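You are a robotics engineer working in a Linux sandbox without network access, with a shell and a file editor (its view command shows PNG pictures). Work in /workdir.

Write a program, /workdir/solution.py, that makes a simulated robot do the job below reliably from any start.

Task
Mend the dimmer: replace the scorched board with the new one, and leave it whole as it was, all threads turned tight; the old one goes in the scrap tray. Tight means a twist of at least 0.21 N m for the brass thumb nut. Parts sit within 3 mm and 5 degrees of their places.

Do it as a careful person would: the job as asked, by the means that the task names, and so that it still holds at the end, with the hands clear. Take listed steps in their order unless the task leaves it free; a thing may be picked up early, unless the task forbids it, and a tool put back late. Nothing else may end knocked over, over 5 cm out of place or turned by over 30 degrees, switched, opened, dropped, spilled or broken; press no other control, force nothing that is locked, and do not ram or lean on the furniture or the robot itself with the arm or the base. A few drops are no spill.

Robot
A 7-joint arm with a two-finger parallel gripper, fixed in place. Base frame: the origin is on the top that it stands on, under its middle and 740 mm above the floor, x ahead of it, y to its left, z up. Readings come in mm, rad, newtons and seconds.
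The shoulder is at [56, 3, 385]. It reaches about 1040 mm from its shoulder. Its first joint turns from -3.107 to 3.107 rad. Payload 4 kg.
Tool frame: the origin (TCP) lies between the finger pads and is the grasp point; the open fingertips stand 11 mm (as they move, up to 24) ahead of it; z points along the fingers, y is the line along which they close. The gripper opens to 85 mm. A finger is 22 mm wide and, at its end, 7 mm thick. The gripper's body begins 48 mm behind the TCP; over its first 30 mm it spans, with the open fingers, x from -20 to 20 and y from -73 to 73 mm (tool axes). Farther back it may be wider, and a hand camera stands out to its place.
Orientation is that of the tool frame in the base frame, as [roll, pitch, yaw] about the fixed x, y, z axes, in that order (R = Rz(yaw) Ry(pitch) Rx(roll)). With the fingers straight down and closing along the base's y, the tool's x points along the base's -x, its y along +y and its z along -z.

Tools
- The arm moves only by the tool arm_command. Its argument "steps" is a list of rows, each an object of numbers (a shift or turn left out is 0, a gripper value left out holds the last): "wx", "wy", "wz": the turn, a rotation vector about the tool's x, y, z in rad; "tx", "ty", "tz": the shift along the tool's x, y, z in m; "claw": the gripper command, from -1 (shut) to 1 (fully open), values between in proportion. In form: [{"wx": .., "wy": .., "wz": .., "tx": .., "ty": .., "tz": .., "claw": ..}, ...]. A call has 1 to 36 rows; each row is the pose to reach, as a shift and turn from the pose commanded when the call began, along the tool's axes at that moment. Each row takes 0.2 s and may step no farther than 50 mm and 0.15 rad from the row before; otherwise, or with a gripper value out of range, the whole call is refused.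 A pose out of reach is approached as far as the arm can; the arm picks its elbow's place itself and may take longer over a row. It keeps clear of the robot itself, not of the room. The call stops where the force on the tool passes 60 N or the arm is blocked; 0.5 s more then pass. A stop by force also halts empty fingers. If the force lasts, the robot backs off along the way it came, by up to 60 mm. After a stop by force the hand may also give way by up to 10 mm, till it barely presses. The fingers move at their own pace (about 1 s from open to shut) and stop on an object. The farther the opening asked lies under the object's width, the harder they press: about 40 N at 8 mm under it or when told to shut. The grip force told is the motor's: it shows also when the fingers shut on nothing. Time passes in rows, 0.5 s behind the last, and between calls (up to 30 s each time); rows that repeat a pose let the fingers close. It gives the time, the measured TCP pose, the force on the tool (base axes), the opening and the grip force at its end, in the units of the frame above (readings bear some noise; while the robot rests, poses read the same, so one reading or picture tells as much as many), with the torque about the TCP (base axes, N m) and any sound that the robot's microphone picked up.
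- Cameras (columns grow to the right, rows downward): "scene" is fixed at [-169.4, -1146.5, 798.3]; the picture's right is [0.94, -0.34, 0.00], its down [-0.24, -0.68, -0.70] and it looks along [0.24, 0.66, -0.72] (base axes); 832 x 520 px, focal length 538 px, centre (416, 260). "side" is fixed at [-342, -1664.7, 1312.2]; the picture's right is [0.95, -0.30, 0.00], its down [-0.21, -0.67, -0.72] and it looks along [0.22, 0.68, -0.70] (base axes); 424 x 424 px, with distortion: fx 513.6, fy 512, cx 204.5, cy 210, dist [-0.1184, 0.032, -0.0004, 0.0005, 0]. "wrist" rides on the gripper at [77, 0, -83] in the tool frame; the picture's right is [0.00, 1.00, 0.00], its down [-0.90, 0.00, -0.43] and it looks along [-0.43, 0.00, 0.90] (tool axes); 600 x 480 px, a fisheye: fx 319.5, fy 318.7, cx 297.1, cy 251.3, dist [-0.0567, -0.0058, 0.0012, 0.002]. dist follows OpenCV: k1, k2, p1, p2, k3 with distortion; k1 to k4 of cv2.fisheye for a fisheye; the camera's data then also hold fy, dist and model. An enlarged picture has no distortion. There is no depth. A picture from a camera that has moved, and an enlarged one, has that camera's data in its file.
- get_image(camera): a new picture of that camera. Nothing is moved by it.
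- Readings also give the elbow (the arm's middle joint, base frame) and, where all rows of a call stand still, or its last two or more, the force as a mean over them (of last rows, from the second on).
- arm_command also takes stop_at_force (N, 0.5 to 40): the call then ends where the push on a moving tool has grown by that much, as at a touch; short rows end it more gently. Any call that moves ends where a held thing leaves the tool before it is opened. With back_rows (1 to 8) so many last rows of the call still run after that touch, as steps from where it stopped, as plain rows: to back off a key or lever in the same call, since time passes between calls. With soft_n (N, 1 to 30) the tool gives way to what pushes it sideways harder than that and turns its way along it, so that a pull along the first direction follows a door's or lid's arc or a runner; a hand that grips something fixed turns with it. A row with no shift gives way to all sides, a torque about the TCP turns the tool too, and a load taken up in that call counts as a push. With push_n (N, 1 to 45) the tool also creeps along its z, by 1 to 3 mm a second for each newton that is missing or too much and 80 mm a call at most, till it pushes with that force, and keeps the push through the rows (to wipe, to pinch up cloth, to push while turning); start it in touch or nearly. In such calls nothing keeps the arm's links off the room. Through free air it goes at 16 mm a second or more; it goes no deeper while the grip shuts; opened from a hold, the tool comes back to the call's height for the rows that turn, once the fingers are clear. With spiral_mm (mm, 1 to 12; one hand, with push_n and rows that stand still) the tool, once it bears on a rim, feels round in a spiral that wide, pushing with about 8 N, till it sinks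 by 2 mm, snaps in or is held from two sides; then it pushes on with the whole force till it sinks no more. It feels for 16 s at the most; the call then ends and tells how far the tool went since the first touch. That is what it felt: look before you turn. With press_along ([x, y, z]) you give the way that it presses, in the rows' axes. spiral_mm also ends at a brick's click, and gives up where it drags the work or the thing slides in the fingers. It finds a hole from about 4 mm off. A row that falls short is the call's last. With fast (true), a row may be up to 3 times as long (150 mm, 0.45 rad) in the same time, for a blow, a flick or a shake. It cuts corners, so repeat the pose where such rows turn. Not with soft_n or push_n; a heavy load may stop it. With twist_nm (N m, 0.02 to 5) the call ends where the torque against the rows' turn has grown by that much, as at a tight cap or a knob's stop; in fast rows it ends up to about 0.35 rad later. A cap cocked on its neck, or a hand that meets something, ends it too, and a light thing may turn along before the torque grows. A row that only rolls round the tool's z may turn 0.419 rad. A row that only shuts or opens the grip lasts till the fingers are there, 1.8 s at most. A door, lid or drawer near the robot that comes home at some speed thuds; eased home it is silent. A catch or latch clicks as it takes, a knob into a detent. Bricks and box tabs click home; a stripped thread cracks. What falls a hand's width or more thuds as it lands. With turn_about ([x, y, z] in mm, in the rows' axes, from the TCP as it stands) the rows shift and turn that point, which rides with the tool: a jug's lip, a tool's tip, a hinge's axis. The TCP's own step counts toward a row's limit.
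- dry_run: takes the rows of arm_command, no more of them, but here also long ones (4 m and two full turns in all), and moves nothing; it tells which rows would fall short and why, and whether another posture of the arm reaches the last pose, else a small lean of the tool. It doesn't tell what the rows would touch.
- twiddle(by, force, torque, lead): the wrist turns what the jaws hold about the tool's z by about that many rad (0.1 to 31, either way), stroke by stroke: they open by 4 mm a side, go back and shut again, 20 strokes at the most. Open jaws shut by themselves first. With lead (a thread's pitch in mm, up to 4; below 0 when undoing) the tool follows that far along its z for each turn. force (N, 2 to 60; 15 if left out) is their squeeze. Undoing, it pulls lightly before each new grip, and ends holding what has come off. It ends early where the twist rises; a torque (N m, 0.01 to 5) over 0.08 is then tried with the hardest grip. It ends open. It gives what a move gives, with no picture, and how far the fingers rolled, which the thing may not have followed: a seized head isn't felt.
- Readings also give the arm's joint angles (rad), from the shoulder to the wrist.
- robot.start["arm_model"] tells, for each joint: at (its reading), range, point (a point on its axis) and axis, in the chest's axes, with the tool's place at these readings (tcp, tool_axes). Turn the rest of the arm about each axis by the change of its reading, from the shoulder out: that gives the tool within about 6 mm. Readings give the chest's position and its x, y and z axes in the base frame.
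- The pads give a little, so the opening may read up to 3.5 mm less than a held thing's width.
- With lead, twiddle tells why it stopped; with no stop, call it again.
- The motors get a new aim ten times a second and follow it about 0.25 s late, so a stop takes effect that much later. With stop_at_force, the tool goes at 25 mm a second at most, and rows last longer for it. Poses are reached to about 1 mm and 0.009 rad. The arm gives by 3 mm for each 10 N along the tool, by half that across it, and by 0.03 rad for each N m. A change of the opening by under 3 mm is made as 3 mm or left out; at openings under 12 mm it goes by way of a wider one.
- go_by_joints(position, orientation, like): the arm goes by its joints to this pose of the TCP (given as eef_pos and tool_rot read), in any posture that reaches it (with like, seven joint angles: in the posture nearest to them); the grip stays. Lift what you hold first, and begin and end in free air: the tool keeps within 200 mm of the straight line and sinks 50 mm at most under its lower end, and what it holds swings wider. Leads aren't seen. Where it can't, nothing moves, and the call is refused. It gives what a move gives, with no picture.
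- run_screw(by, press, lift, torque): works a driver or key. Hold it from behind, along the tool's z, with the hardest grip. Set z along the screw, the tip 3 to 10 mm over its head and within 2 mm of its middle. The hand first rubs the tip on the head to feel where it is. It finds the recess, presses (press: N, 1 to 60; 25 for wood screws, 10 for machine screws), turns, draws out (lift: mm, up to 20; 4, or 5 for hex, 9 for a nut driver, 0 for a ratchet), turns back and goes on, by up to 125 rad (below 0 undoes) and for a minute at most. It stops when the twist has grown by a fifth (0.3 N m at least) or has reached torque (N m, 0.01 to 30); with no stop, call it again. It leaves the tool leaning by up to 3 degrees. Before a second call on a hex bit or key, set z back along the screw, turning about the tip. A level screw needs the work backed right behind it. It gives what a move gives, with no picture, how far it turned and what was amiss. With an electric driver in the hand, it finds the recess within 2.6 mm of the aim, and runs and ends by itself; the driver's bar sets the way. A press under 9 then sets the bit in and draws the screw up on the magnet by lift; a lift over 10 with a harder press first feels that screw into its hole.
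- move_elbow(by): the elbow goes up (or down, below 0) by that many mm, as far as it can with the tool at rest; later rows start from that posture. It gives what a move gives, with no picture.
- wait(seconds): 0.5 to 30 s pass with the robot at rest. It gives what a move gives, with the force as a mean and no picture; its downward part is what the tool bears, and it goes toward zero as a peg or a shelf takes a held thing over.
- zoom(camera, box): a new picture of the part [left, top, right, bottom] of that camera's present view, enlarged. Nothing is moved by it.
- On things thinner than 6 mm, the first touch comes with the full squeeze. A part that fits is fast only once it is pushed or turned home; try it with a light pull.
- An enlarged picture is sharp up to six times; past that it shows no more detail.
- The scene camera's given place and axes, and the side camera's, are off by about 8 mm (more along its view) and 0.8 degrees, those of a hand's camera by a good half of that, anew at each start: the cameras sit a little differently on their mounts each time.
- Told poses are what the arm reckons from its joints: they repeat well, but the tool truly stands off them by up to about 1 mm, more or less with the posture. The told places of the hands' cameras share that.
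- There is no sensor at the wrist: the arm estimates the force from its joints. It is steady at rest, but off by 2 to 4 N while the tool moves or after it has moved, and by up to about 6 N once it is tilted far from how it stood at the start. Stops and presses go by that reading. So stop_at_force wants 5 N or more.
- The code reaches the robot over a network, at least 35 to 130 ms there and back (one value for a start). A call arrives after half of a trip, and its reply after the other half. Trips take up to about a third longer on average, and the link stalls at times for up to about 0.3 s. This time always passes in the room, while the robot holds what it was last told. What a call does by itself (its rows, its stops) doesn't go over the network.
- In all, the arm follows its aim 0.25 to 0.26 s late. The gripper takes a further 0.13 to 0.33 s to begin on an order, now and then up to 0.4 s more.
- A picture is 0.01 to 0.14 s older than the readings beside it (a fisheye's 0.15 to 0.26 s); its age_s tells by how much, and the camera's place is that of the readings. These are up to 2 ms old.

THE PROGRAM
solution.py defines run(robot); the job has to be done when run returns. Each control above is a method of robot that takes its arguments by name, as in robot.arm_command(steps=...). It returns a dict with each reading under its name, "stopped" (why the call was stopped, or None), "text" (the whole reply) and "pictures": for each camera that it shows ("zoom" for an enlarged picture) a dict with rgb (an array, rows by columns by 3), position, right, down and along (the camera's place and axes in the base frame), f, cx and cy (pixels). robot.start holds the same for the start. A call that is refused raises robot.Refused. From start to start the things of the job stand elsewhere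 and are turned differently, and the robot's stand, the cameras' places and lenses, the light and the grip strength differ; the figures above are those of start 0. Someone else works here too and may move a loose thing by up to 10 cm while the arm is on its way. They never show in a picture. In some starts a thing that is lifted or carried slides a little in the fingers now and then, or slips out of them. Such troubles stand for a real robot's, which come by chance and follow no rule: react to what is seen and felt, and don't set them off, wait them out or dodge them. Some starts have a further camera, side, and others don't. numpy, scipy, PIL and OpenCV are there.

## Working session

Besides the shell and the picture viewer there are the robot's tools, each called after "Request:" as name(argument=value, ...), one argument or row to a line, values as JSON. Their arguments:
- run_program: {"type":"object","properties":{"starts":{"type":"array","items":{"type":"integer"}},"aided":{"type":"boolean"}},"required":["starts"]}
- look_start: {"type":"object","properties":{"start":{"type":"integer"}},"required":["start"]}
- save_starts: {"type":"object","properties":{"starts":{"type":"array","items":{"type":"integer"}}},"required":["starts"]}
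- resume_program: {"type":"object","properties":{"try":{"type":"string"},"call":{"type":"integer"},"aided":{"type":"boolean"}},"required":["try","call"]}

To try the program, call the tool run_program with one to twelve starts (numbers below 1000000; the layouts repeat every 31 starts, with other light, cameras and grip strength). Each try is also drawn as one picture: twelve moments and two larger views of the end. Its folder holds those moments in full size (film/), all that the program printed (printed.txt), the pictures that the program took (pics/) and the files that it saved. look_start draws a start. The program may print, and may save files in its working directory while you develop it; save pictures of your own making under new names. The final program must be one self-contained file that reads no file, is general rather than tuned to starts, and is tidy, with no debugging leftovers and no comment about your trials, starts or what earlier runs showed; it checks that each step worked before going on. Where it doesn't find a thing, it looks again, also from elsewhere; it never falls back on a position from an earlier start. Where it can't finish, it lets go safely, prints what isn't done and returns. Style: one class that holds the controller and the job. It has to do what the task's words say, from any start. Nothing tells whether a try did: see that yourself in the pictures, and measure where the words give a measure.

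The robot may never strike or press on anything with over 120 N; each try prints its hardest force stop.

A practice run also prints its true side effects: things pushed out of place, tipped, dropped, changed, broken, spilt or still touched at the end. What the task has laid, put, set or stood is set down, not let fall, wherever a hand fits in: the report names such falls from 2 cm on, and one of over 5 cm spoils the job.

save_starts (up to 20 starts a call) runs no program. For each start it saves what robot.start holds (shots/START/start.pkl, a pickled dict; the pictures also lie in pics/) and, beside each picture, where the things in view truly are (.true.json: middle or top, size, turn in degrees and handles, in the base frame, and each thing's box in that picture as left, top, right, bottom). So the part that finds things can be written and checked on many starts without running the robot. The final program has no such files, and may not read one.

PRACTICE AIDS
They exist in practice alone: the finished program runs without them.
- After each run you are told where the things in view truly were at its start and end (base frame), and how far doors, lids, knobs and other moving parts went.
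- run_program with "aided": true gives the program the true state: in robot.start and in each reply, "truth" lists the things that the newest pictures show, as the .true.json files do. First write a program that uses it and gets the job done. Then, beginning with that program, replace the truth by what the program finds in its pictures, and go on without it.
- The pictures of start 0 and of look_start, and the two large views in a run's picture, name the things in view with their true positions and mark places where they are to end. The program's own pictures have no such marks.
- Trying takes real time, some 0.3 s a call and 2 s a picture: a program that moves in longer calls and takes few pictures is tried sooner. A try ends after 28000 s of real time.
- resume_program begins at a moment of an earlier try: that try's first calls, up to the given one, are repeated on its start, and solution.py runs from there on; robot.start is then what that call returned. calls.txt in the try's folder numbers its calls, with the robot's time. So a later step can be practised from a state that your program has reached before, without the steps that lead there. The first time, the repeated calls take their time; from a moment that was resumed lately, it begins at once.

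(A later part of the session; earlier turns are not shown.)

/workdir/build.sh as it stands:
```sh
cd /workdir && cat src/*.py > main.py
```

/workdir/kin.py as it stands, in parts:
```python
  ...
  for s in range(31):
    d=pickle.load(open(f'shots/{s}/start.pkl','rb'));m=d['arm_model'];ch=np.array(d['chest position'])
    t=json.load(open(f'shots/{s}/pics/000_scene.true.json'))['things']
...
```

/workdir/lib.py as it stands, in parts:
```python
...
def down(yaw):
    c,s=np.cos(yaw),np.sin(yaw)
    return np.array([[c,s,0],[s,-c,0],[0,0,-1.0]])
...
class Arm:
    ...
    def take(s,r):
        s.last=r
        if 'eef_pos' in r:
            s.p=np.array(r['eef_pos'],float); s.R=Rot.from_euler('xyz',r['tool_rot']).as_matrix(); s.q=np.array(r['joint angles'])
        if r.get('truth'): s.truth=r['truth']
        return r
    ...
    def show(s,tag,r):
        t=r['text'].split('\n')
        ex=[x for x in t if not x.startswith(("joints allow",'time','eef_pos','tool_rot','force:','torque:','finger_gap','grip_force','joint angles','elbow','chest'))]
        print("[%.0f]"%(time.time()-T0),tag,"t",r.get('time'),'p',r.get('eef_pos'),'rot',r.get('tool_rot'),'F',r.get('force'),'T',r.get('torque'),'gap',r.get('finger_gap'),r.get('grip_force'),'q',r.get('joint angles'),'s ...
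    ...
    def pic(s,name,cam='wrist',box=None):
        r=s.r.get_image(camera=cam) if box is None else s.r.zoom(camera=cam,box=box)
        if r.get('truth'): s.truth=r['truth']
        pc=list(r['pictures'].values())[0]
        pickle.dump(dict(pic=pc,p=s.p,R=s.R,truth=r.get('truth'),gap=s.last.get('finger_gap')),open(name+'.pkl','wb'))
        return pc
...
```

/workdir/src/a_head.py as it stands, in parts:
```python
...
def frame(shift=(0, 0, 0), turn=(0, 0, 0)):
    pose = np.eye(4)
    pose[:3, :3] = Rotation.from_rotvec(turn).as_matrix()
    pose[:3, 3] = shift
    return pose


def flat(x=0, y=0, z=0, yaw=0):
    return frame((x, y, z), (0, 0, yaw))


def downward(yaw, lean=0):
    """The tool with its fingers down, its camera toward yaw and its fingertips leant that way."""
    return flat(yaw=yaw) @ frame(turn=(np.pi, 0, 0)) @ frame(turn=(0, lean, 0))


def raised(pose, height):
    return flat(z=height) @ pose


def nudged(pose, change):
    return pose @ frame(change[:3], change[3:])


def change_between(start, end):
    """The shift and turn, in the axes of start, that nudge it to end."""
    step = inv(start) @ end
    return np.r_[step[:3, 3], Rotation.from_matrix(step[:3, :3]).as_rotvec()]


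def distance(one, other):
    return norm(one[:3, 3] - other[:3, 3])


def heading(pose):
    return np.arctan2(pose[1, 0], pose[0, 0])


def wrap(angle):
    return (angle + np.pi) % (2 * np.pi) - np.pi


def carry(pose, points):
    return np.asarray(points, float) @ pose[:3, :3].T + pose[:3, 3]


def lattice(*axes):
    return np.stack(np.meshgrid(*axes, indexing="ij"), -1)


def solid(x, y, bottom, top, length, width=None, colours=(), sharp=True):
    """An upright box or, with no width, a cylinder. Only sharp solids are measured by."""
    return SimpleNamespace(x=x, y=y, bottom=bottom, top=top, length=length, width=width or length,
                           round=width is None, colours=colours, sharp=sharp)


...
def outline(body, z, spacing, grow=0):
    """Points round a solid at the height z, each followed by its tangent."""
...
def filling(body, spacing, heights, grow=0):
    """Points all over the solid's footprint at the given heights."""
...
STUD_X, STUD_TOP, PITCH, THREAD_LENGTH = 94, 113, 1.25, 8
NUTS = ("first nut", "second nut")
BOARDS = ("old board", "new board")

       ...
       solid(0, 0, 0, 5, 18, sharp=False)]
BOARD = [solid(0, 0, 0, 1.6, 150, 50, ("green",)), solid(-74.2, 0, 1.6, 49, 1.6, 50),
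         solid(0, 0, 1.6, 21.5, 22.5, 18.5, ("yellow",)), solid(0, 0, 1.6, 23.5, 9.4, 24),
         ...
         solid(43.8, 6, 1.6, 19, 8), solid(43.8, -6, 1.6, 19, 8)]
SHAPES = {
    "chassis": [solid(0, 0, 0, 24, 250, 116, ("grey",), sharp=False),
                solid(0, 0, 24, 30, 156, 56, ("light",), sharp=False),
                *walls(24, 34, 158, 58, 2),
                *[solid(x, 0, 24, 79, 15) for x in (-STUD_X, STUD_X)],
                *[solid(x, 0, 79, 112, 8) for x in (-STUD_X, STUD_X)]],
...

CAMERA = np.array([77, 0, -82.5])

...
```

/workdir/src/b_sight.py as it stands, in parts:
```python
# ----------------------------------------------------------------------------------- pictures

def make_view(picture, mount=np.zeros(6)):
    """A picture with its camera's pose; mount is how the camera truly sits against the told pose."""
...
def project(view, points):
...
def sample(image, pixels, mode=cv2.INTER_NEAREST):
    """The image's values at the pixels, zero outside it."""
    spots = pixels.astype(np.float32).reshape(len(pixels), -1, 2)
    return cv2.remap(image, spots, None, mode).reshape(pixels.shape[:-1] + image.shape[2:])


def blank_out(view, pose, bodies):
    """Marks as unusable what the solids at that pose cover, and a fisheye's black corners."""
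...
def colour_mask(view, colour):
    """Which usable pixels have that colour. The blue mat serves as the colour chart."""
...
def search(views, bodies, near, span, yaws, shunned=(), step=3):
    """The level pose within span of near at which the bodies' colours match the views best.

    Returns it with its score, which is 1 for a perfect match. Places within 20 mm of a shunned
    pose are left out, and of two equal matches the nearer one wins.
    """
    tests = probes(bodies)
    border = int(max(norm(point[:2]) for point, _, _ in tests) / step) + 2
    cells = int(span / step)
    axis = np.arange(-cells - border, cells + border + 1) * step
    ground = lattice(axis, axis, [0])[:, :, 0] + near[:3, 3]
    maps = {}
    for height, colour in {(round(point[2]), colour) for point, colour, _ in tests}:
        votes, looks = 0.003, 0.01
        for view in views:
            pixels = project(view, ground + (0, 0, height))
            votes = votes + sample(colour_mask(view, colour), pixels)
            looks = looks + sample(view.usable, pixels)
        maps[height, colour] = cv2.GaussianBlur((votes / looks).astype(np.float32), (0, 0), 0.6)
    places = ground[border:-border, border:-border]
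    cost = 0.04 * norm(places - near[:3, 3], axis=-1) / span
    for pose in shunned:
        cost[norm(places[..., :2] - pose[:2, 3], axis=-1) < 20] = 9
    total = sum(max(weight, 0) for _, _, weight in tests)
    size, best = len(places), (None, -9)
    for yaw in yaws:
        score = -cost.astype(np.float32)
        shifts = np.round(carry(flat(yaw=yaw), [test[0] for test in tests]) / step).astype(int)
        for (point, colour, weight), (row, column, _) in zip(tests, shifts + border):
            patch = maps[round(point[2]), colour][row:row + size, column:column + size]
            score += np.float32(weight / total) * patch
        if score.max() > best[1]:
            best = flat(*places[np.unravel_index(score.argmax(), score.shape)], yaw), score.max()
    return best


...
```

View /workdir/v/a.png

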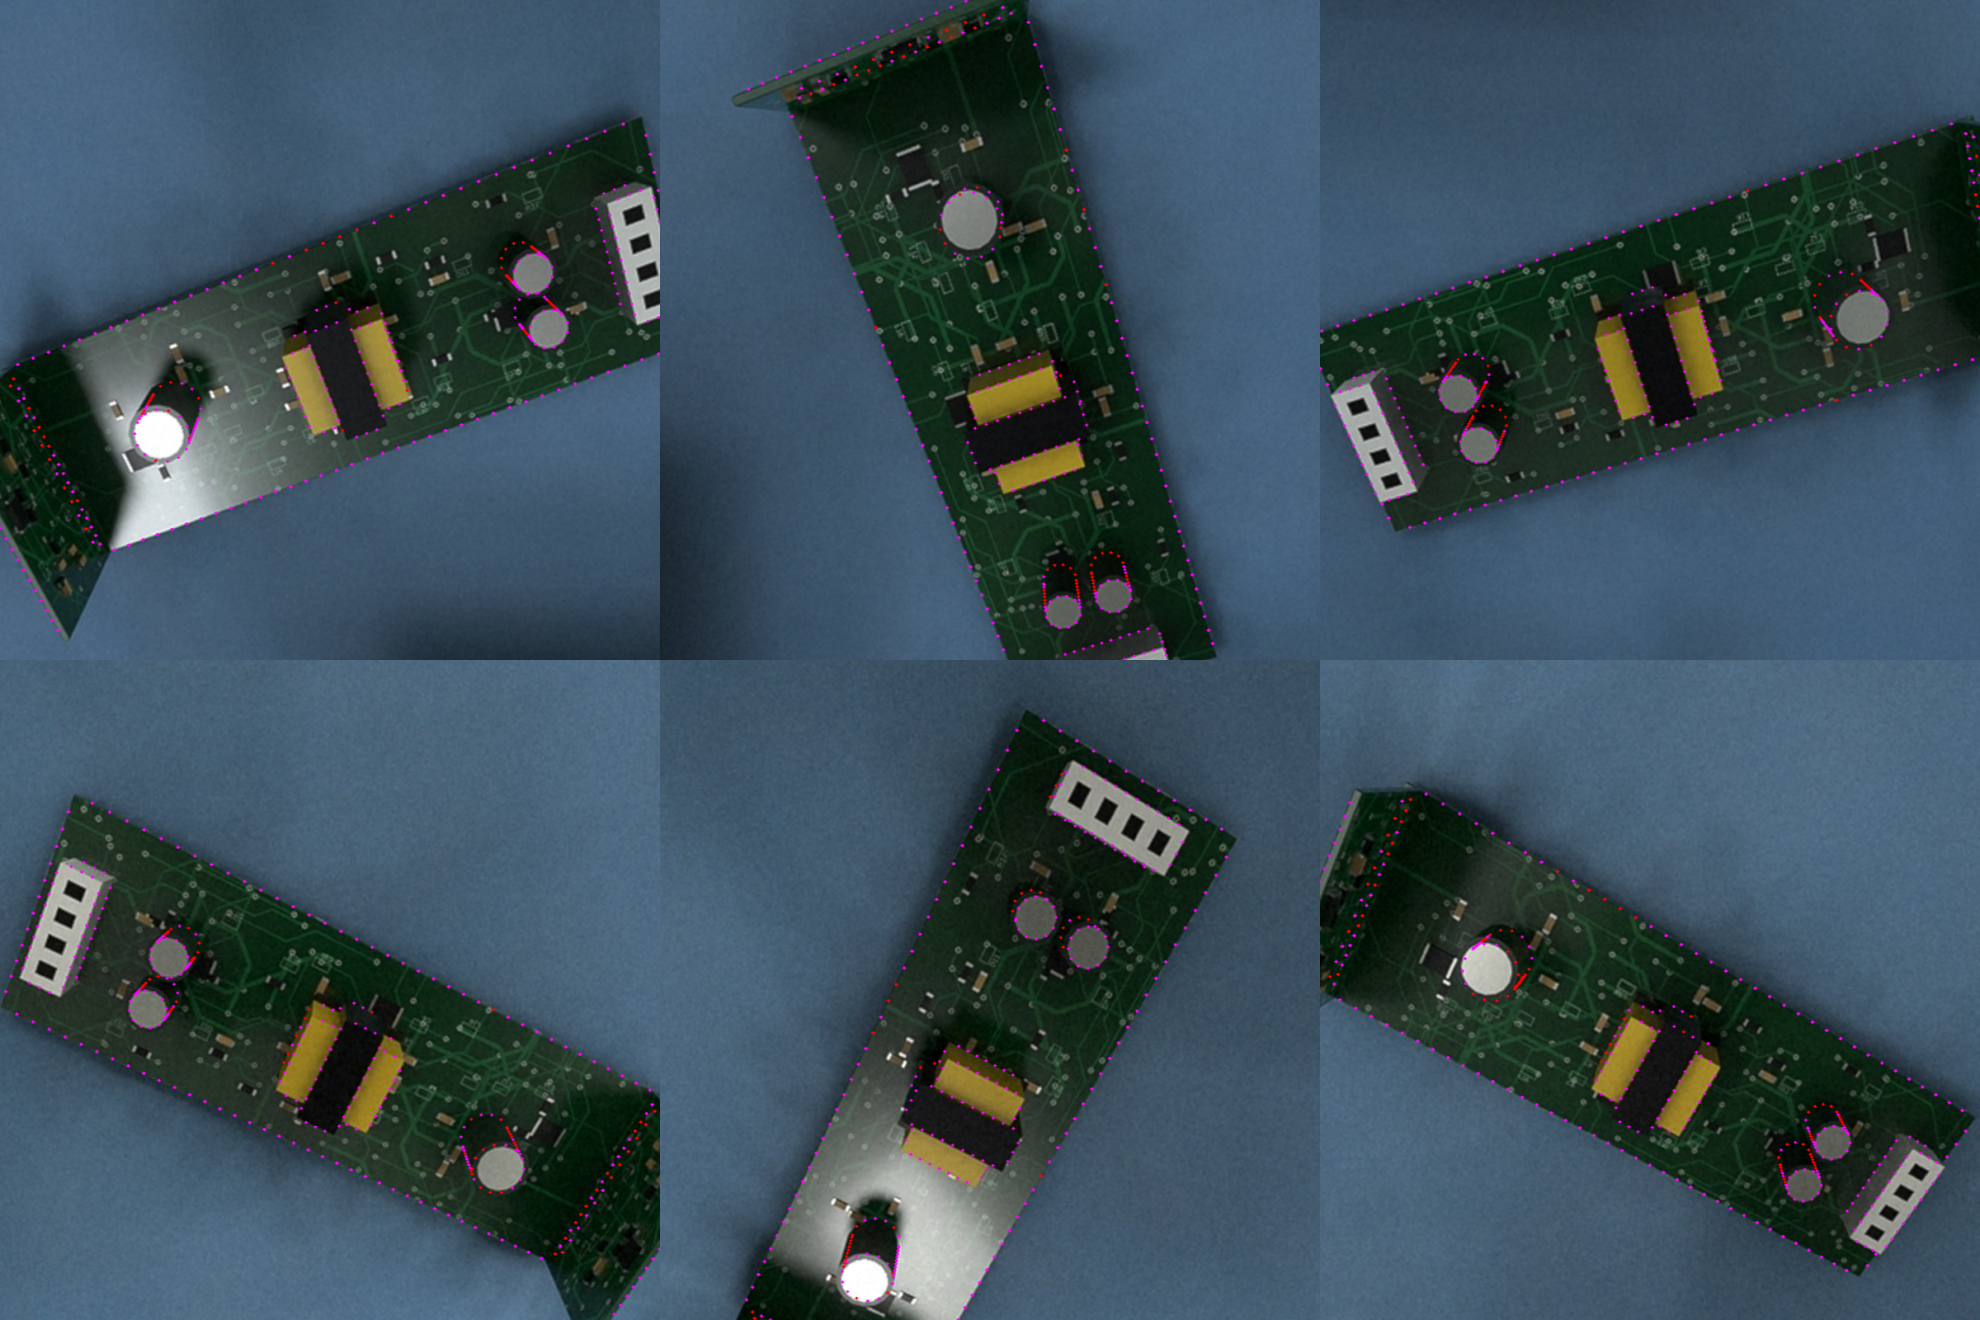

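```bash
cd /workdir && python3 - <<'EOF'
import re
s=open('src/a_head.py').read()
a=s.index('BOARD = ['); b=s.index('SHAPES = {')
s=s[:a]+'''BOARD = [solid(0, 0, 0, 1.6, 150, 50, ("green",)), solid(-73, 0, 1.6, 49, 1.6, 50),
         solid(0, 0, 5, 22, 22.3, 18.3, ("yellow",)), solid(0, 0, 1.6, 24, 9.2, 24.2),
         solid(66.1, 0, 1.6, 14.3, 9.3, 26.4, ("light",)), solid(-41.3, 3, 23.8, 23.8, 10.5),
         *[solid(43.1, y, 18.8, 18.8, 8) for y in (-6, 6)]]
'''+s[b:]
a=s.index('CAMERA = ')
s=s[:a]+'''# Where each part sits on the chassis, and how far above that it first meets what guides it.
SEATS = {"cover": flat(z=24), "bar": flat(z=79), **dict.fromkeys(BOARDS, flat(z=30)),
         NUTS[0]: flat(-STUD_X, 0, 95), NUTS[1]: flat(STUD_X, 0, 95)}
ENTRY = {"cover": 20, "bar": 34, **dict.fromkeys(BOARDS, 4), **dict.fromkeys(NUTS, 10)}

# How each part may be gripped: the tool's yaw, the width between the pads, the fingertips' height.
GRIPS = {"cover": [(yaw, 18, 76.5) for yaw in (0, np.pi)],
         "bar": [(yaw, 24, 3) for yaw in (0, np.pi)],
         **dict.fromkeys(NUTS, [(turn * np.pi / 6, 29.5, 3) for turn in range(12)]),
         **dict.fromkeys(BOARDS, [(turn * np.pi / 2, 22.3 if turn % 2 else 24.2, 8.5)
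                                  for turn in range(4)])}

STAND = [solid(5, 62, 0, 102, 220, 375), solid(60, 0, 0, 300, 100)]
CAMERA = np.array([77, 0, -82.5])
WRIST = (0, 0, -309.5)
CELL, MAP_SPAN = 2, 1020
LEVEL = (8, 8, 0.01, 1e-5, 1e-5, 0.1)


def hand(gap):
    """The hand's solids in the tool frame: the seven that its camera can see come first."""
    tip = np.interp(gap, (30, 45, 65, 85), (23.5, 21.6, 17.5, 11))
    return [*[solid(0, side * (gap / 2 + 5), -5, tip, 22, 10) for side in (-1, 1)],
            *[solid(0, side * (gap / 2 + 10), -40, tip - 26, 28, 19) for side in (-1, 1)],
            *[solid(0, side * (gap / 4 + 37), -90, tip - 52, 38, 73 - gap / 2) for side in (-1, 1)],
            solid(0, 0, -100, -58, 40, 84), solid(0, 0, -300, -85, 84),
            solid(-40, 0, -120, -83, 24, 40), solid(69, 0, -125, -80, 62, 28),
            solid(56, 0, -162, -140, 44, 94)]


def skin(bodies, grow=0):
    """Points all over the solids' surfaces."""
    points = []
    for body in bodies:
        ends = body.bottom - grow, body.top + grow
        points.append(filling(body, 8, ends, grow))
        points += [outline(body, z, 8, grow)[:, :3] for z in np.arange(*ends, 16)]
    return np.vstack(points)


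def grasps(name):
    """The ways to hold a part, each with the tool's pose in the part's frame."""
    result = []
    for (yaw, width, tips), lean in product(GRIPS[name], np.radians(np.arange(-42, 43, 7))):
        pads = flat(z=tips + 7 * np.cos(lean) + 11 * abs(np.sin(lean)))
        result.append(SimpleNamespace(pose=pads @ downward(yaw, lean) @ flat(z=-16.5), width=width,
                                      cost=4 * abs(lean) + 0.5 * (width == 22.3)))
    return sorted(result, key=lambda grasp: grasp.cost)


def size(name):
    """A part's length, width and height."""
    return np.max([(body.length, body.width, body.top) for body in SHAPES[name]], axis=0)


def corners(name):
    return lattice((-0.5, 0.5), (-0.5, 0.5), (0, 1)).reshape(-1, 3) * size(name)


def cells(points):
    """The index of the map cells under the points."""
    index = np.clip((points[..., :2] + MAP_SPAN) / CELL, 0, 2 * MAP_SPAN / CELL - 1).astype(int)
    return index[..., 0], index[..., 1]


def stamp(heights, bodies, grow):
    """Raises a height map to the tops of the bodies, given as (pose, solid)."""
    for pose, body in sorted(bodies, key=lambda item: item[0][2, 3] + item[1].top):
        rim = np.stack(cells(carry(pose, outline(body, body.top, 2, grow)[:, :3]))[::-1], -1)
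        left, top, width, height = cv2.boundingRect(rim.astype(np.int32))
        patch = np.zeros((height, width), np.float32)
        cv2.fillConvexPoly(patch, cv2.convexHull((rim - (left, top)).astype(np.int32)),
                           pose[2, 3] + body.top)
        window = heights[top:top + height, left:left + width]
        np.maximum(window, patch, out=window)
    return heights


def widened(image, length):
    """The map with its high places grown outward by that length."""
    across = 2 * int(length / CELL) + 1
    return cv2.dilate(image, np.ones((across, across), np.uint8))


def inland(mask):
    """How far each cell lies inside the mask."""
    return CELL * cv2.distanceTransform(mask.astype(np.uint8), cv2.DIST_L2, 5)


'''
open('src/a_head.py','w').write(s)
s=open('src/b_sight.py').read()
s=s.replace("size, best = len(places)","count, best = len(places)").replace("row:row + size, column:column + size","row:row + count, column:column + count").replace("    cells = int(span / step)\n    axis = np.arange(-cells - border, cells + border + 1) * step","    half = int(span / step) + border\n    axis = np.arange(-half, half + 1) * step")
open('src/b_sight.py','w').write(s)
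EOF
cat > src/c_arm.py <<'EOF'
class DimmerRepair:
    """Drives the arm through the repair. A step that goes wrong raises RuntimeError."""

    def __init__(self, robot):
        start = robot.start
        self.robot = robot
        self.shoulder = np.r_[start["arm_model"]["point"][0][:2], 0] + start["chest position"]
        self.offsets = [np.zeros(3)]
        self.note(start)
        self.lens = make_view(start["pictures"]["wrist"])
        self.offsets = [self.lens.told[:3, 3] - carry(self.tool, CAMERA)]
        self.note(start)
        self.camera = inv(self.tool) @ self.lens.told
        self.mount = np.zeros(6)
        self.aim, self.opening, self.resting = self.tool, 85, True
        self.at = {"chassis": flat(), **SEATS}
        self.mounted = set(SEATS) - {"new board"}
        self.held = self.hold = self.grasp = None
        self.ground = np.zeros((2 * MAP_SPAN // CELL,) * 2, np.float32)
        self.mat = self.bench = self.ground > 0
        self.seats = dict(SEATS)
        self.mapped = False

    # ------------------------------------------------------------------------------- the arm

    def note(self, reply):
        """Keeps a reply's readings, with the tool's place as the wrist camera's data reckon it."""
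        place = reply["eef_pos"] + np.mean(self.offsets, axis=0)
        self.tool = frame(place, Rotation.from_euler("xyz", reply["tool_rot"]).as_rotvec())
        self.gap, self.last_joint = reply["finger_gap"], reply["joint angles"][6]
        self.resting = False
        return reply

    def send(self, changes, openings, **options):
        """One call of the arm, to poses given as changes from the present aim."""
        reply = self.note(self.robot.arm_command(steps=self.rows(changes, openings), **options))
        self.aim, self.opening = nudged(self.aim, changes[-1]), openings[-1]
        miss = change_between(self.aim, self.tool)
        if reply["stopped"] or norm(miss[:3]) > 2 or norm(miss[3:]) > 0.02:
            self.aim = self.tool
        return reply["stopped"] or ("out of reach" if norm(miss[:3]) > 8 else None)

    @staticmethod
    def rows(changes, openings):
        keys = ("tx", "ty", "tz", "wx", "wy", "wz", "claw")
        return [dict(zip(keys, np.r_[change[:3] / 1000, change[3:], opening / 42.5 - 1].tolist()))
                for change, opening in zip(changes, openings)]

    def follow(self, poses, **options):
        """Takes the tool through the poses; returns why it stopped short, or None."""
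        for first in range(0, len(poses), 20):
            changes = [change_between(self.aim, pose) for pose in poses[first:first + 20]]
            if norm(changes[0][:3]) > 49 or norm(changes[0][3:]) > 0.149:
                changes.insert(0, changes[0] / 2)
            stopped = self.send(changes, [self.opening] * len(changes), **options)
            if stopped:
                return stopped
        return None

    @staticmethod
    def line(start, goal, step=45):
        change = change_between(start, goal)
        count = int(max(norm(change[:3]) / step, norm(change[3:]) / 0.13)) + 1
        return [nudged(start, change * (index + 1) / count) for index in range(count)]

    def move(self, goal):
        return self.follow(self.line(self.aim, goal))

    def creep(self, goal, force, step=2.5):
        """Goes straight and slowly, and stops where the push has grown by that force."""
        return self.follow(self.line(self.aim, goal, step), stop_at_force=force)

    def settle(self, goal):
        """Brings the tool exactly to a pose nearby, in free air."""
        for _ in range(4):
            self.move(goal)
            miss = change_between(self.aim, self.tool)
            if norm(miss[:2]) + 90 * abs(miss[5]) < 0.6 and norm(miss[3:5]) < 0.008:
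                return
            self.aim = nudged(self.aim, miss / 2)

    def jaws(self, opening):
        self.send([np.zeros(6)], [opening])

    def polar(self, pose):
        """A tool pose as bearing, radius, height, two tilts and roll, all seen from the shoulder."""
        x, y = pose[:2, 3] - self.shoulder[:2]
        bearing = np.arctan2(y, x)
        turn = Rotation.from_matrix((flat(yaw=-bearing) @ pose @ downward(0))[:3, :3])
        return np.r_[bearing, np.hypot(x, y), pose[2, 3], turn.as_euler("XYZ")]

    def from_polar(self, bearing, radius, height, *angles):
        turn = Rotation.from_euler("XYZ", angles).as_rotvec()
        return flat(*self.shoulder[:2], 0, bearing) @ frame((radius, 0, height), turn) @ downward(0)

    def crossing(self, goal, height):
        """A level way from above the aim to above the goal: straight, but wide of the stand, and
        rolling the way that keeps the last joint within its range."""
        start, end = self.polar(self.aim), self.polar(goal)
        start[5] = self.last_joint + wrap(start[5] - self.last_joint)
        start[2] = end[2] = height
        sweep = (end[0] - start[0]) / np.pi
        count = 50
        for _ in range(2):
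            shares = np.linspace(0, 1, count + 1)
            way = start + shares[:, None] * (end - start)
            chord = np.sinc(sweep) / (shares * np.sinc(shares * sweep) / end[1]
                                      + (1 - shares) * np.sinc((1 - shares) * sweep) / start[1])
            way[:, 1] = np.maximum(chord, min(start[1], end[1], 330))
            poses = [self.from_polar(*place) for place in way]
            steps = np.array([change_between(*pair) for pair in zip(poses, poses[1:])])
            pace = max(norm(steps[:, :3], axis=1).max() / 42, norm(steps[:, 3:], axis=1).max() / 0.13)
            count = int(pace * count) + 1
        return poses

    def route(self, goal):
        """The way to a goal: up, across just high enough to clear everything, and down."""
        poses = self.crossing(goal, max(self.aim[2, 3], goal[2, 3]))
        heights, points = widened(self.heights(), 14), self.load_points(self.opening)
        lift = np.clip(12 - min(self.headroom(pose, points, heights) for pose in poses), 0, 300)
        poses = [raised(pose, lift) for pose in poses]
        return self.line(self.aim, poses[0]) + poses[1:] + self.line(poses[-1], goal)

    def travel(self, goal):
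        for _ in range(3):
            stopped = self.follow(self.route(goal))
            self.check_grip()
            if not stopped:
                return
        raise RuntimeError(f"the arm was stopped on its way ({stopped})")

    def check_grip(self):
        if self.held and abs(self.gap - self.grasp.width) > 5:
            name = self.held
            self.at[name] = self.tool @ self.hold
            self.at[name] = flat(*self.at[name][:2, 3], 0, heading(self.at[name]))
            self.held = None
            raise RuntimeError(f"the {name} is not between the fingers")

    # ------------------------------------------------------------------------ room and reach

    def bodies(self, names):
        return [(self.at[name], body) for name in names for body in SHAPES[name]]

    def standing(self, *apart_from):
        """The names of the parts that stand on the bench or on the chassis."""
        return [name for name in self.at if name != self.held and name not in apart_from]

    def heights(self, *apart_from):
        """A map of how high things stand on the bench."""
        bodies = self.bodies(self.standing(*apart_from)) if self.mapped else []
        return stamp(self.ground.copy(), bodies + [(flat(), body) for body in STAND], 2)

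    def load_points(self, opening, with_part=True):
        """Points on the hand, with a margin, and on what it holds, in the tool frame."""
        solids = hand(opening or self.gap)
        points = [skin(solids[:2]), skin(solids[2:], 4)]
        if self.held and with_part:
            points.append(carry(self.hold, skin(SHAPES[self.held])))
        return np.vstack(points)

    @staticmethod
    def headroom(pose, points, heights):
        placed = carry(pose, points)
        return (placed[:, 2] - heights[cells(placed)]).min()

    def in_reach(self, pose, rise=0):
        """Whether the tool can stand at that pose and go up from it, with its joints at ease."""
        wrist = carry(pose, WRIST) - self.shoulder
        out = norm(wrist[:2])
        if np.hypot(out, max(wrist[2], 0)) < 254 or np.hypot(out, abs(wrist[2]) + 0) > 724:
            return False
        return np.hypot(out, wrist[2] + rise) < 728 and abs(self.polar(pose)[5]) < 2.8

    def workable(self, pose, points, heights, rise=130):
        return self.in_reach(pose, rise) and self.headroom(pose, points, heights) > 1

    # --------------------------------------------------------------------------------- looking

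    def eye(self, tool):
        """The wrist camera's view, without a picture, were the tool at that pose."""
        return SimpleNamespace(**{**vars(self.lens), "pose": nudged(tool @ self.camera, self.mount)})

    def picture(self, points=None):
        """A wrist picture with the arm at rest, enlarged round the points where that helps."""
        if not self.resting:
            self.note(self.robot.wait(seconds=0.5))
            self.resting = True
        limits = np.array(self.lens.usable.shape[::-1])
        low, high = np.zeros(2), limits
        if points is not None:
            pixels = project(self.eye(self.tool), points)
            middle = np.clip((pixels.min(0) + pixels.max(0)) / 2, 50, limits - 50)
            half = np.maximum(np.ptp(pixels, axis=0) / 2 + 18, 50)
            low, high = np.maximum(middle - half, 0), np.minimum(middle + half, limits)
        if (high - low).max() < 380:
            box = np.r_[low, high].astype(int).tolist()
            shot = self.robot.zoom(camera="wrist", box=box)["pictures"]["zoom"]
        else:
            shot = self.robot.get_image(camera="wrist")["pictures"]["wrist"]
        view = make_view(shot, self.mount)
        view.tool = view.told @ inv(self.camera)
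        view.tool[:3, 3] = view.told[:3, 3] - view.tool[:3, :3] @ CAMERA
        if len(self.offsets) < 12:
            self.offsets.append(view.tool[:3, 3] - self.tool[:3, 3] + np.mean(self.offsets, axis=0))
        blank_out(view, view.tool, hand(self.gap)[:7])
        return view

    def viewpoint(self, name, ranges, yaws, sidesteps=(0,)):
        """A free tool pose from which the camera looks at the part, as plain a one as there is."""
        pose = self.at[name]
        target = carry(pose, (0, 0, size(name)[2] * (0.3 if name == "chassis" else 1)))
        heights, points = widened(self.heights(), 10), self.load_points(self.opening)
        for length, lean, yaw, side in product(ranges, (0, 0.2, -0.2, 0.45, -0.4), yaws, sidesteps):
            tool = downward(yaw, lean)
            camera = tool @ self.camera
            tool[:3, 3] = target - carry(camera, (side, -0.05 * length, length))
            if self.workable(raised(tool, -10), points, heights, 20):
                return tool
        raise RuntimeError(f"there is no room to look at the {name}")

    def facing(self, name, turn=0):
        """Tool yaws to look at a part with: along it first, and the easiest on the wrist first."""
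        bearing = self.polar(self.at[name])[0]
        along = 0 if name in NUTS else wrap(2 * (heading(self.at[name]) + turn - bearing)) / 2
        return bearing + along + turn * (name in NUTS) + np.array([0, -np.pi / 2, np.pi / 2, np.pi])

EOF
cat > src/d_survey.py <<'EOF'
    # ------------------------------------------------------------------------------ the survey

    def seen_as_mat(self, views, points):
        masks = [cv2.erode(colour_mask(view, "mat"), np.ones((3, 3), np.uint8)) for view in views]
        return np.any([sample(mask, project(view, points)) for mask, view in zip(masks, views)], axis=0)

    def map_mat(self, views):
        """Maps where the mat shows and, from its outline, the bench top."""
        axis = np.arange(-MAP_SPAN + 3, MAP_SPAN, 3 * CELL)
        mat = self.seen_as_mat(views, lattice(axis, axis, [0])[:, :, 0]).astype(np.uint8)
        mat = cv2.morphologyEx(mat, cv2.MORPH_OPEN, np.ones((3, 3), np.uint8))
        _, labels, stats, _ = cv2.connectedComponentsWithStats(mat)
        areas = np.r_[0, stats[1:, cv2.CC_STAT_AREA]]
        large = (areas > 0.1 * areas.max())[labels]
        if not large.any():
            raise RuntimeError("the bench is not in sight")
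        bench = cv2.fillConvexPoly(np.zeros_like(mat), cv2.convexHull(cv2.findNonZero(large * mat)), 1)
        self.mat, self.bench = (np.kron(image, np.ones((3, 3))) > 0 for image in (mat & bench, bench))

    def map_heights(self, views):
        """Maps what else stands on the bench: space is empty where the mat shows through it."""
        self.map_mat(views)
        known = self.bodies(self.standing()) + [(flat(), body) for body in STAND]
        known = stamp(np.zeros_like(self.ground), known, 22) > 0
        unknown = inland((inland(self.bench) > 12) & ~self.mat & ~known) > 7
        near = (inland(~unknown) < 90) & ~known
        rows, columns = np.nonzero(near[1::3, 1::3])
        levels = np.arange(0, 300, 15)
        columns_up = np.zeros((len(rows), len(levels), 3))
        columns_up[..., :2] = (np.c_[rows, columns][:, None] * 3 + 1.5) * CELL - MAP_SPAN
        columns_up[..., 2] = levels
        tops = [(~self.seen_as_mat(views, part) * (levels + 15)).max(1)
                for part in np.array_split(columns_up, len(rows) // 20000 + 1) if len(part)]
        coarse = np.zeros(near[1::3, 1::3].shape, np.float32)
        coarse[rows, columns] = np.concatenate(tops + [[]])
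        coarse = cv2.medianBlur(coarse, 3)
        self.ground = widened(np.kron(coarse, np.ones((3, 3), np.float32)), 4)
        self.mat = (self.mat | known) & self.bench
        self.mapped = True

    def overview(self):
        """Takes pictures from high up, spread over all of the bench that is within reach."""
        scene = make_view(self.robot.get_image(camera="scene")["pictures"]["scene"])
        axis = np.arange(-MAP_SPAN, MAP_SPAN, 20)
        places = lattice(axis, axis).reshape(-1, 2)
        radii = norm(places - self.shoulder[:2], axis=1)
        views, apart = [], 2000 - norm(places - self.tool[:2, 3], axis=1)
        self.jaws(0 if self.held else 85)
        while len(views) < 8:
            self.map_mat([scene] + views)
            open_to = (inland(self.bench)[cells(places)] > 110) & (radii > 290) & (radii < 760)
            choice = np.argmax(apart * open_to)
            if apart[choice] < 210 or not open_to[choice]:
                break
            bearing = self.polar(flat(*places[choice]))[0]
            lean = np.interp(radii[choice], (330, 600), (0, 0.45))
            self.travel(flat(*places[choice], 460) @ downward(bearing, lean) @ flat(*-CAMERA))
            views.append(self.picture())
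            spread = norm(places - places[choice], axis=1)
            apart = np.minimum(apart, spread) if len(views) > 1 else spread
        return views

    def assembly(self, name):
        """The parts that are looked for together with that one."""
        together = name == "chassis" or name in self.mounted
        return ["chassis", *sorted(self.mounted)] if together else [name]

    def spot(self, name, views, span):
        """Looks for a part, by its colours, within span of where it was last known."""
        names = self.assembly(name)
        last = self.at[names[0]]
        yaws = np.radians(np.arange(-90, 90, 3) if names[0] not in BOARDS else np.arange(0, 360, 4))
        twins = [self.at[other] for pair in (NUTS, BOARDS) for other in pair
                 if names[0] in pair and other != name and other in self.standing()]
        bodies = [(inv(last) @ pose, body) for pose, body in self.bodies(names)]
        pose, score = search(views, bodies, last, span, heading(last) + yaws * (len(yaws) > 1), twins)
        if score < 0.33:
            return False
        if distance(pose, last) > 5 or abs(wrap(heading(pose) - heading(last))) > 0.08:
            for part in names:
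                self.at[part] = pose @ inv(last) @ self.at[part]
        return True

    def survey(self):
        """Finds the dimmer, the new board and the tray, and maps the bench round them."""
        for _ in range(3):
            views = self.overview()
            middle = flat(*(np.argwhere(self.bench).mean(0) * CELL - MAP_SPAN))
            self.at = {"chassis": middle, "tray": middle, "new board": middle,
                       **{name: middle @ SEATS[name] for name in self.mounted}}
            if all(self.spot(name, views, 650) for name in ("chassis", "tray", "new board")):
                self.map_heights(views)
                return views
        raise RuntimeError("the dimmer, the new board and the tray were not all found")

    def calibrate(self):
        """Works out how the wrist camera truly sits, from several looks at the closed dimmer."""
        self.locate("cover")
        bodies = [(inv(self.at["cover"]) @ pose, body) for pose, body in self.bodies(NUTS)]
        model = SHAPES["cover"][:2] + [solid(*pose[:2, 3], *pose[2, 3] + np.array([body.bottom, body.top]),
                                             body.length) for pose, body in bodies if body.sharp]
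        bearing, views = self.polar(self.at["cover"])[0], []
        for turn, length, side in ((0, 340, 0), (-1, 230, 60), (-2.1, 210, 0), (-0.6, 260, -90),
                                   (0.5, 175, 0), (1.2, 250, 80), (2.1, 210, 0)):
            yaws = bearing + turn * np.array([1, 0.7, 0.4])
            self.travel(self.viewpoint("cover", (length, length + 50, 400), yaws, (side, 0)))
            views.append(self.picture(carry(self.at["cover"], corners("cover"))))
        for reach, doubt in ((12, (8, 8, 6, 0.02, 0.02, 0.03)), (2, (1, 1, 1, 0.005, 0.005, 0.005))):
            cover = self.at["cover"]
            fits = [(view, fit(view, model, cover, doubt, reach)) for view in views]
            fits = [(view, result) for view, result in fits if result.quality > 0.55]
            if len(fits) < 5:
                raise RuntimeError("the dimmer did not show clearly enough to calibrate on")

            def misses(values):
                pose, parts = cover @ flat(*values[6:8], 0, values[8]), []
                for view in views:
                    view.pose = nudged(view.told, values[:6])
                for view, seen in fits:
                    error = project(view, carry(pose, seen.edges[:, :3])) - seen.pixels
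                    parts.append((error * seen.normals).sum(1)[seen.found])
                return np.concatenate(parts)

            best = least_squares(misses, np.r_[self.mount, 0, 0, 0], loss="soft_l1", f_scale=0.3,
                                 x_scale=[1, 1, 1, 0.003, 0.003, 0.003, 1, 1, 0.003])
            error = np.median(np.abs(misses(best.x)))
            if error > 0.4:
                raise RuntimeError("the looks at the dimmer do not agree")
            self.mount = best.x[:6]
            self.update("cover", cover @ flat(*best.x[6:8], 0, best.x[8]), together=True)

    def update(self, name, pose, together=False):
        """Notes a part's new pose; if a part of the dimmer has gone far, so has the rest."""
        names = self.assembly(name)
        shift = pose @ inv(self.at[name])
        if together or name == "chassis" or distance(pose, self.at[name]) > 4:
            for part in names:
                self.at[part] = shift @ self.at[part]
        self.at[name] = pose

    def sight(self, name, doubt=LEVEL, reach=6):
        """Fits a part to a new picture, taken from where the arm stands."""
        view = self.picture(carry(self.at[name], corners(name)))
        others = self.bodies(self.standing(name))
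        if self.held:
            others += [(view.tool @ self.hold, body) for body in SHAPES[self.held]]
        return fit(view, SHAPES[name], self.at[name], doubt, reach, others)

    def measure(self, name, reach=6):
        result = self.sight(name, reach=reach)
        if result.quality > 0.5:
            self.update(name, result.pose)
        return result.quality > 0.5

    def locate(self, name):
        """Goes and finds out exactly where a part is now."""
        near = 190 if name in NUTS else 270
        for extra, turn in ((0, 0), (0, 0), (60, 1.2), (0, 0), (60, -1.2), (0, 0)):
            if turn < 0 and not self.spot(name, self.overview(), 650):
                continue
            ranges = near + extra + np.array([0, 60, 130])
            self.travel(self.viewpoint(name, ranges, self.facing(name, turn)))
            expected = self.at[name]
            if self.spot(name, [self.picture()], 140) and distance(self.at[name], expected) < 40:
                if self.measure(name, 6 if self.mount.any() else 9):
                    return
        raise RuntimeError(f"the {name} was not found")

EOF
cat > src/z_end.py <<'EOF'

def run(robot):
    DimmerRepair(robot).run()
EOF
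cat > dbg.py <<'EOF'
"""development wrapper: logs every call and saves pictures with their context"""
import time,pickle,traceback,sys,os,builtins
import numpy as np, cv2
import main as M
np.set_printoptions(suppress=True,linewidth=220,precision=2)
T0=time.time(); LOG=None; JOB=None; N=[0]; TRUTH={}
def log(*a): print('[%4.0f]'%(time.time()-T0),*a,file=LOG,flush=True)
def xyy(T): return np.r_[T[:3,3],np.degrees(M.heading(T))]
def tilt(T): return np.degrees(np.arccos(min(1,abs(T[2,2]))))
class Spy:
    def __init__(s,r): s.r=r; s.start=r.start; s.Refused=r.Refused; s.n=0; s.truth=r.start.get('truth'); s.t=0
    def __getattr__(s,k):
        f=getattr(s.r,k)
        def g(**kw):
            s.n+=1
            try: r=f(**kw)
            except s.Refused as e: log('REFUSED',k,e); raise
            if r.get('truth'): s.truth=r['truth']
            s.t=r.get('time',s.t)
            if k in('get_image','zoom'): s.pic=list(r['pictures'].values())[0]; s.pic_truth=r.get('truth')
            elif k=='dry_run': log('  #%d dry'%s.n,r['text'][:200].replace('\n',' | '))
            elif k!='wait':
                ex=[x[:150] for x in r['text'].split('\n') if not x.startswith(("joints allow",'time','eef_pos','tool_rot','force:','torque:','finger_gap','grip_force','joint angles','elbow','chest','mean force'))]
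                log('  #%d %s'%(s.n,k[:7]),len(kw.get('steps',[])),{a:b for a,b in kw.items() if a!='steps'} or '','t',r['time'],r['eef_pos'],'F',r['force'],'gap',r['finger_gap'],r['grip_force'],'q',np.array(r['joint angles']),ex or '')
            return r
        return g
def traced(cls,names):
    for n in names:
        if not hasattr(cls,n): continue
        def mk(n,f):
            def g(self,*a,**k):
                log(n,*[xyy(x) if isinstance(x,np.ndarray) and x.shape==(4,4) else x for x in a if isinstance(x,(str,int,float,np.ndarray))])
                try: return f(self,*a,**k)
                except RuntimeError as e: log('!!',n,'raised',e); raise
            return g
        setattr(cls,n,mk(n,getattr(cls,n)))
def install(robot):
    global LOG,JOB
    LOG=open('log.txt','w'); spy=Spy(robot); C=M.DimmerRepair
    traced(C,'survey calibrate locate transfer pick set_down undo do_up shift_dimmer park let_go put_on take_off carry_to'.split())
    pic=C.picture
    def picture(self,points=None):
        v=pic(self,points); N[0]+=1; v.id=N[0]
        p=dict(spy.pic); p['rgb']=cv2.imencode('.jpg',p['rgb'],[cv2.IMWRITE_JPEG_QUALITY,97,cv2.IMWRITE_JPEG_SAMPLING_FACTOR,cv2.IMWRITE_JPEG_SAMPLING_FACTOR_444])[1]
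        pickle.dump(dict(pic=p,tool=v.tool,gap=self.gap,mount=self.mount,at=dict(self.at),held=self.held,hold=self.hold,mounted=set(self.mounted),truth=spy.pic_truth,call=spy.n),open('p%03d.pkl'%v.id,'wb'))
        return v
    C.picture=picture
    fit,search=M.fit,M.search
    def fit2(view,bodies,pose,doubt,reach=6,others=(),pivot=None):
        t=time.time(); r=fit(view,bodies,pose,doubt,reach,others,pivot)
        name=next((k for k,b in M.SHAPES.items() if b is bodies),'?'); name={'first nut':'nut','old board':'board'}.get(name,name)
        c=M.change_between(pose,r.pose)
        log(' fit p%03d'%view.id,name,'HELD' if pivot is not None else '','q %.2f n %d'%(r.quality,len(getattr(r,'edges',[]))),xyy(r.pose),'change',np.r_[c[:3],np.degrees(c[3:])])
        with open('fits.pkl','ab') as f: pickle.dump(dict(id=view.id,name=name,pose=r.pose,prior=pose,doubt=doubt,reach=reach,others=list(others),pivot=pivot,q=r.quality,bodies=bodies),f)
        return r
    def search2(views,bodies,near,span,*a,**k):
        t=time.time(); p,s=search(views,bodies,near,span,*a,**k); log(' search',[getattr(v,'id',0) for v in views],len(bodies),span,'score %.2f'%s,xyy(p),'was',xyy(near),'%.1fs'%(time.time()-t)); return p,s
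    M.fit,M.search=fit2,search2
    send=C.send
    def send2(self,changes,openings,**o):
        aim=M.nudged(self.aim,changes[-1]); r=send(self,changes,openings,**o); c=M.change_between(aim,self.tool)
        print('          miss',np.r_[aim[:3,:3]@c[:3],1000*aim[:3,:3]@c[3:]].round(1),file=LOG); return r
    C.send=send2
    return spy
def state(job,name='state'):
    pickle.dump({k:v for k,v in vars(job).items() if k not in('robot','lens','views')},open(name+'.pkl','wb'))
EOF
cat > solution.py <<'EOF'
import sys; sys.path.insert(0,'/workdir')
import dbg, main as M, numpy as np, pickle
def run(robot):
    spy=dbg.install(robot); j=M.DimmerRepair(spy)
    views=j.survey(); dbg.log({k:dbg.xyy(v) for k,v in j.at.items()})
    j.calibrate(); dbg.log('mount',j.mount[:3],j.mount[3:]*1000,np.array(j.offsets))
    for n in ('new board','tray','first nut'):
        j.locate(n)
    g=j.at['first nut']@M.flat(z=60)@M.downward(j.polar(j.at['first nut'])[0]-M.heading(j.at['first nut']))
    if j.in_reach(g):
        j.travel(g); j.settle(g); j.creep(M.raised(g,-15),6); j.move(g); j.settle(M.raised(g,-5)); j.creep(M.raised(g,-15),6)
    dbg.state(j)
EOF
sh build.sh; python3 -c "import main"
```

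```text
(no output)
```

Request:
run_program(
  starts=[22,7],
  aided=true,
)

```text
start 22: the program crashed; ended at 20 s after 10 calls; force stops 0; side effects: none; picture: runs/015_start22/film.png
truly, at the start (base frame, mm): dimmer chassis middle [407.0, 109.0, 57.0], turned -8.0 degrees; new board middle [139.0, 131.0, 24.0], turned -89.0 degrees; vented cover middle [407.0, 109.0, 72.0], turned -8.0 degrees; brass thumb nut middle [314.0, 122.0, 103.0], turned -8.0 degrees; brass thumb nut middle [501.0, 96.0, 103.0], turned -8.0 degrees; scrap top [707.0, 129.0, 4.0], turned -30.0 degrees; leaflet middle [422.0, 445.0, 133.0], turned 4.0 degrees; scrap tray middle [707.0, 129.0, 13.0], turned -30.0 degrees
truly, at the end (base frame, mm): dimmer chassis middle [407.0, 109.0, 57.0], turned -8.0 degrees; new board middle [139.0, 131.0, 24.0], turned -89.0 degrees; vented cover middle [407.0, 109.0, 72.0], turned -8.0 degrees; brass thumb nut middle [314.0, 122.0, 103.0], turned -8.0 degrees; brass thumb nut middle [501.0, 96.0, 103.0], turned -8.0 degrees; scrap top [707.0, 129.0, 4.0], turned -30.0 degrees; parts bin middle [-65.0, 456.0, 63.0], turned 3.0 degrees
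Traceback (most recent call last):
  File "solution.py", line 5, in run
    views=j.survey(); dbg.log({k:dbg.xyy(v) for k,v in j.at.items()})
  File "/workdir/dbg.py", line 33, in g
    try: return f(self,*a,**k)
                ~^^^^^^^^^^^^^
  File "/workdir/main.py", line 783, in survey
    views = self.overview()
  File "/workdir/main.py", line 753, in overview
    self.travel(flat(*places[choice], 460) @ downward(bearing, lean) @ flat(*-CAMERA))
    ~~~~~~~~~~~^^^^^^^^^^^^^^^^^^^^^^^^^^^^^^^^^^^^^^^^^^^^^^^^^^^^^^^^^^^^^^^^^^^^^^^
  File "/workdir/main.py", line 599, in travel
    raise RuntimeError(f"the arm was stopped on its way ({stopped})")
RuntimeError: the arm was stopped on its way (out of reach)

start 7: the program ran to its end; ended at 165 s after 73 calls; force stops 0; side effects: none; picture: runs/015_start7/film.png
truly, at the start (base frame, mm): dimmer chassis middle [133.0, -655.0, 57.0], turned 75.0 degrees; new board middle [-41.0, -676.0, 24.0], turned 125.0 degrees; vented cover middle [133.0, -655.0, 72.0], turned 75.0 degrees; brass thumb nut middle [108.0, -746.0, 103.0], turned 75.0 degrees; brass thumb nut middle [157.0, -564.0, 103.0], turned 75.0 degrees; scrap top [92.0, -249.0, 4.0], turned -85.0 degrees; leaflet middle [-244.0, -450.0, 133.0], turned 96.0 degrees; scrap tray middle [92.0, -249.0, 13.0], turned -85.0 degrees
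truly, at the end (base frame, mm): dimmer chassis middle [133.0, -655.0, 57.0], turned 75.0 degrees; new board middle [-41.0, -676.0, 24.0], turned 125.0 degrees; vented cover middle [133.0, -655.0, 72.0], turned 75.0 degrees; brass thumb nut middle [108.0, -746.0, 103.0], turned 75.0 degrees; brass thumb nut middle [157.0, -564.0, 103.0], turned 75.0 degrees; scrap top [92.0, -249.0, 4.0], turned -85.0 degrees; parts bin middle [-256.0, -915.0, 63.0], turned 93.0 degrees
```

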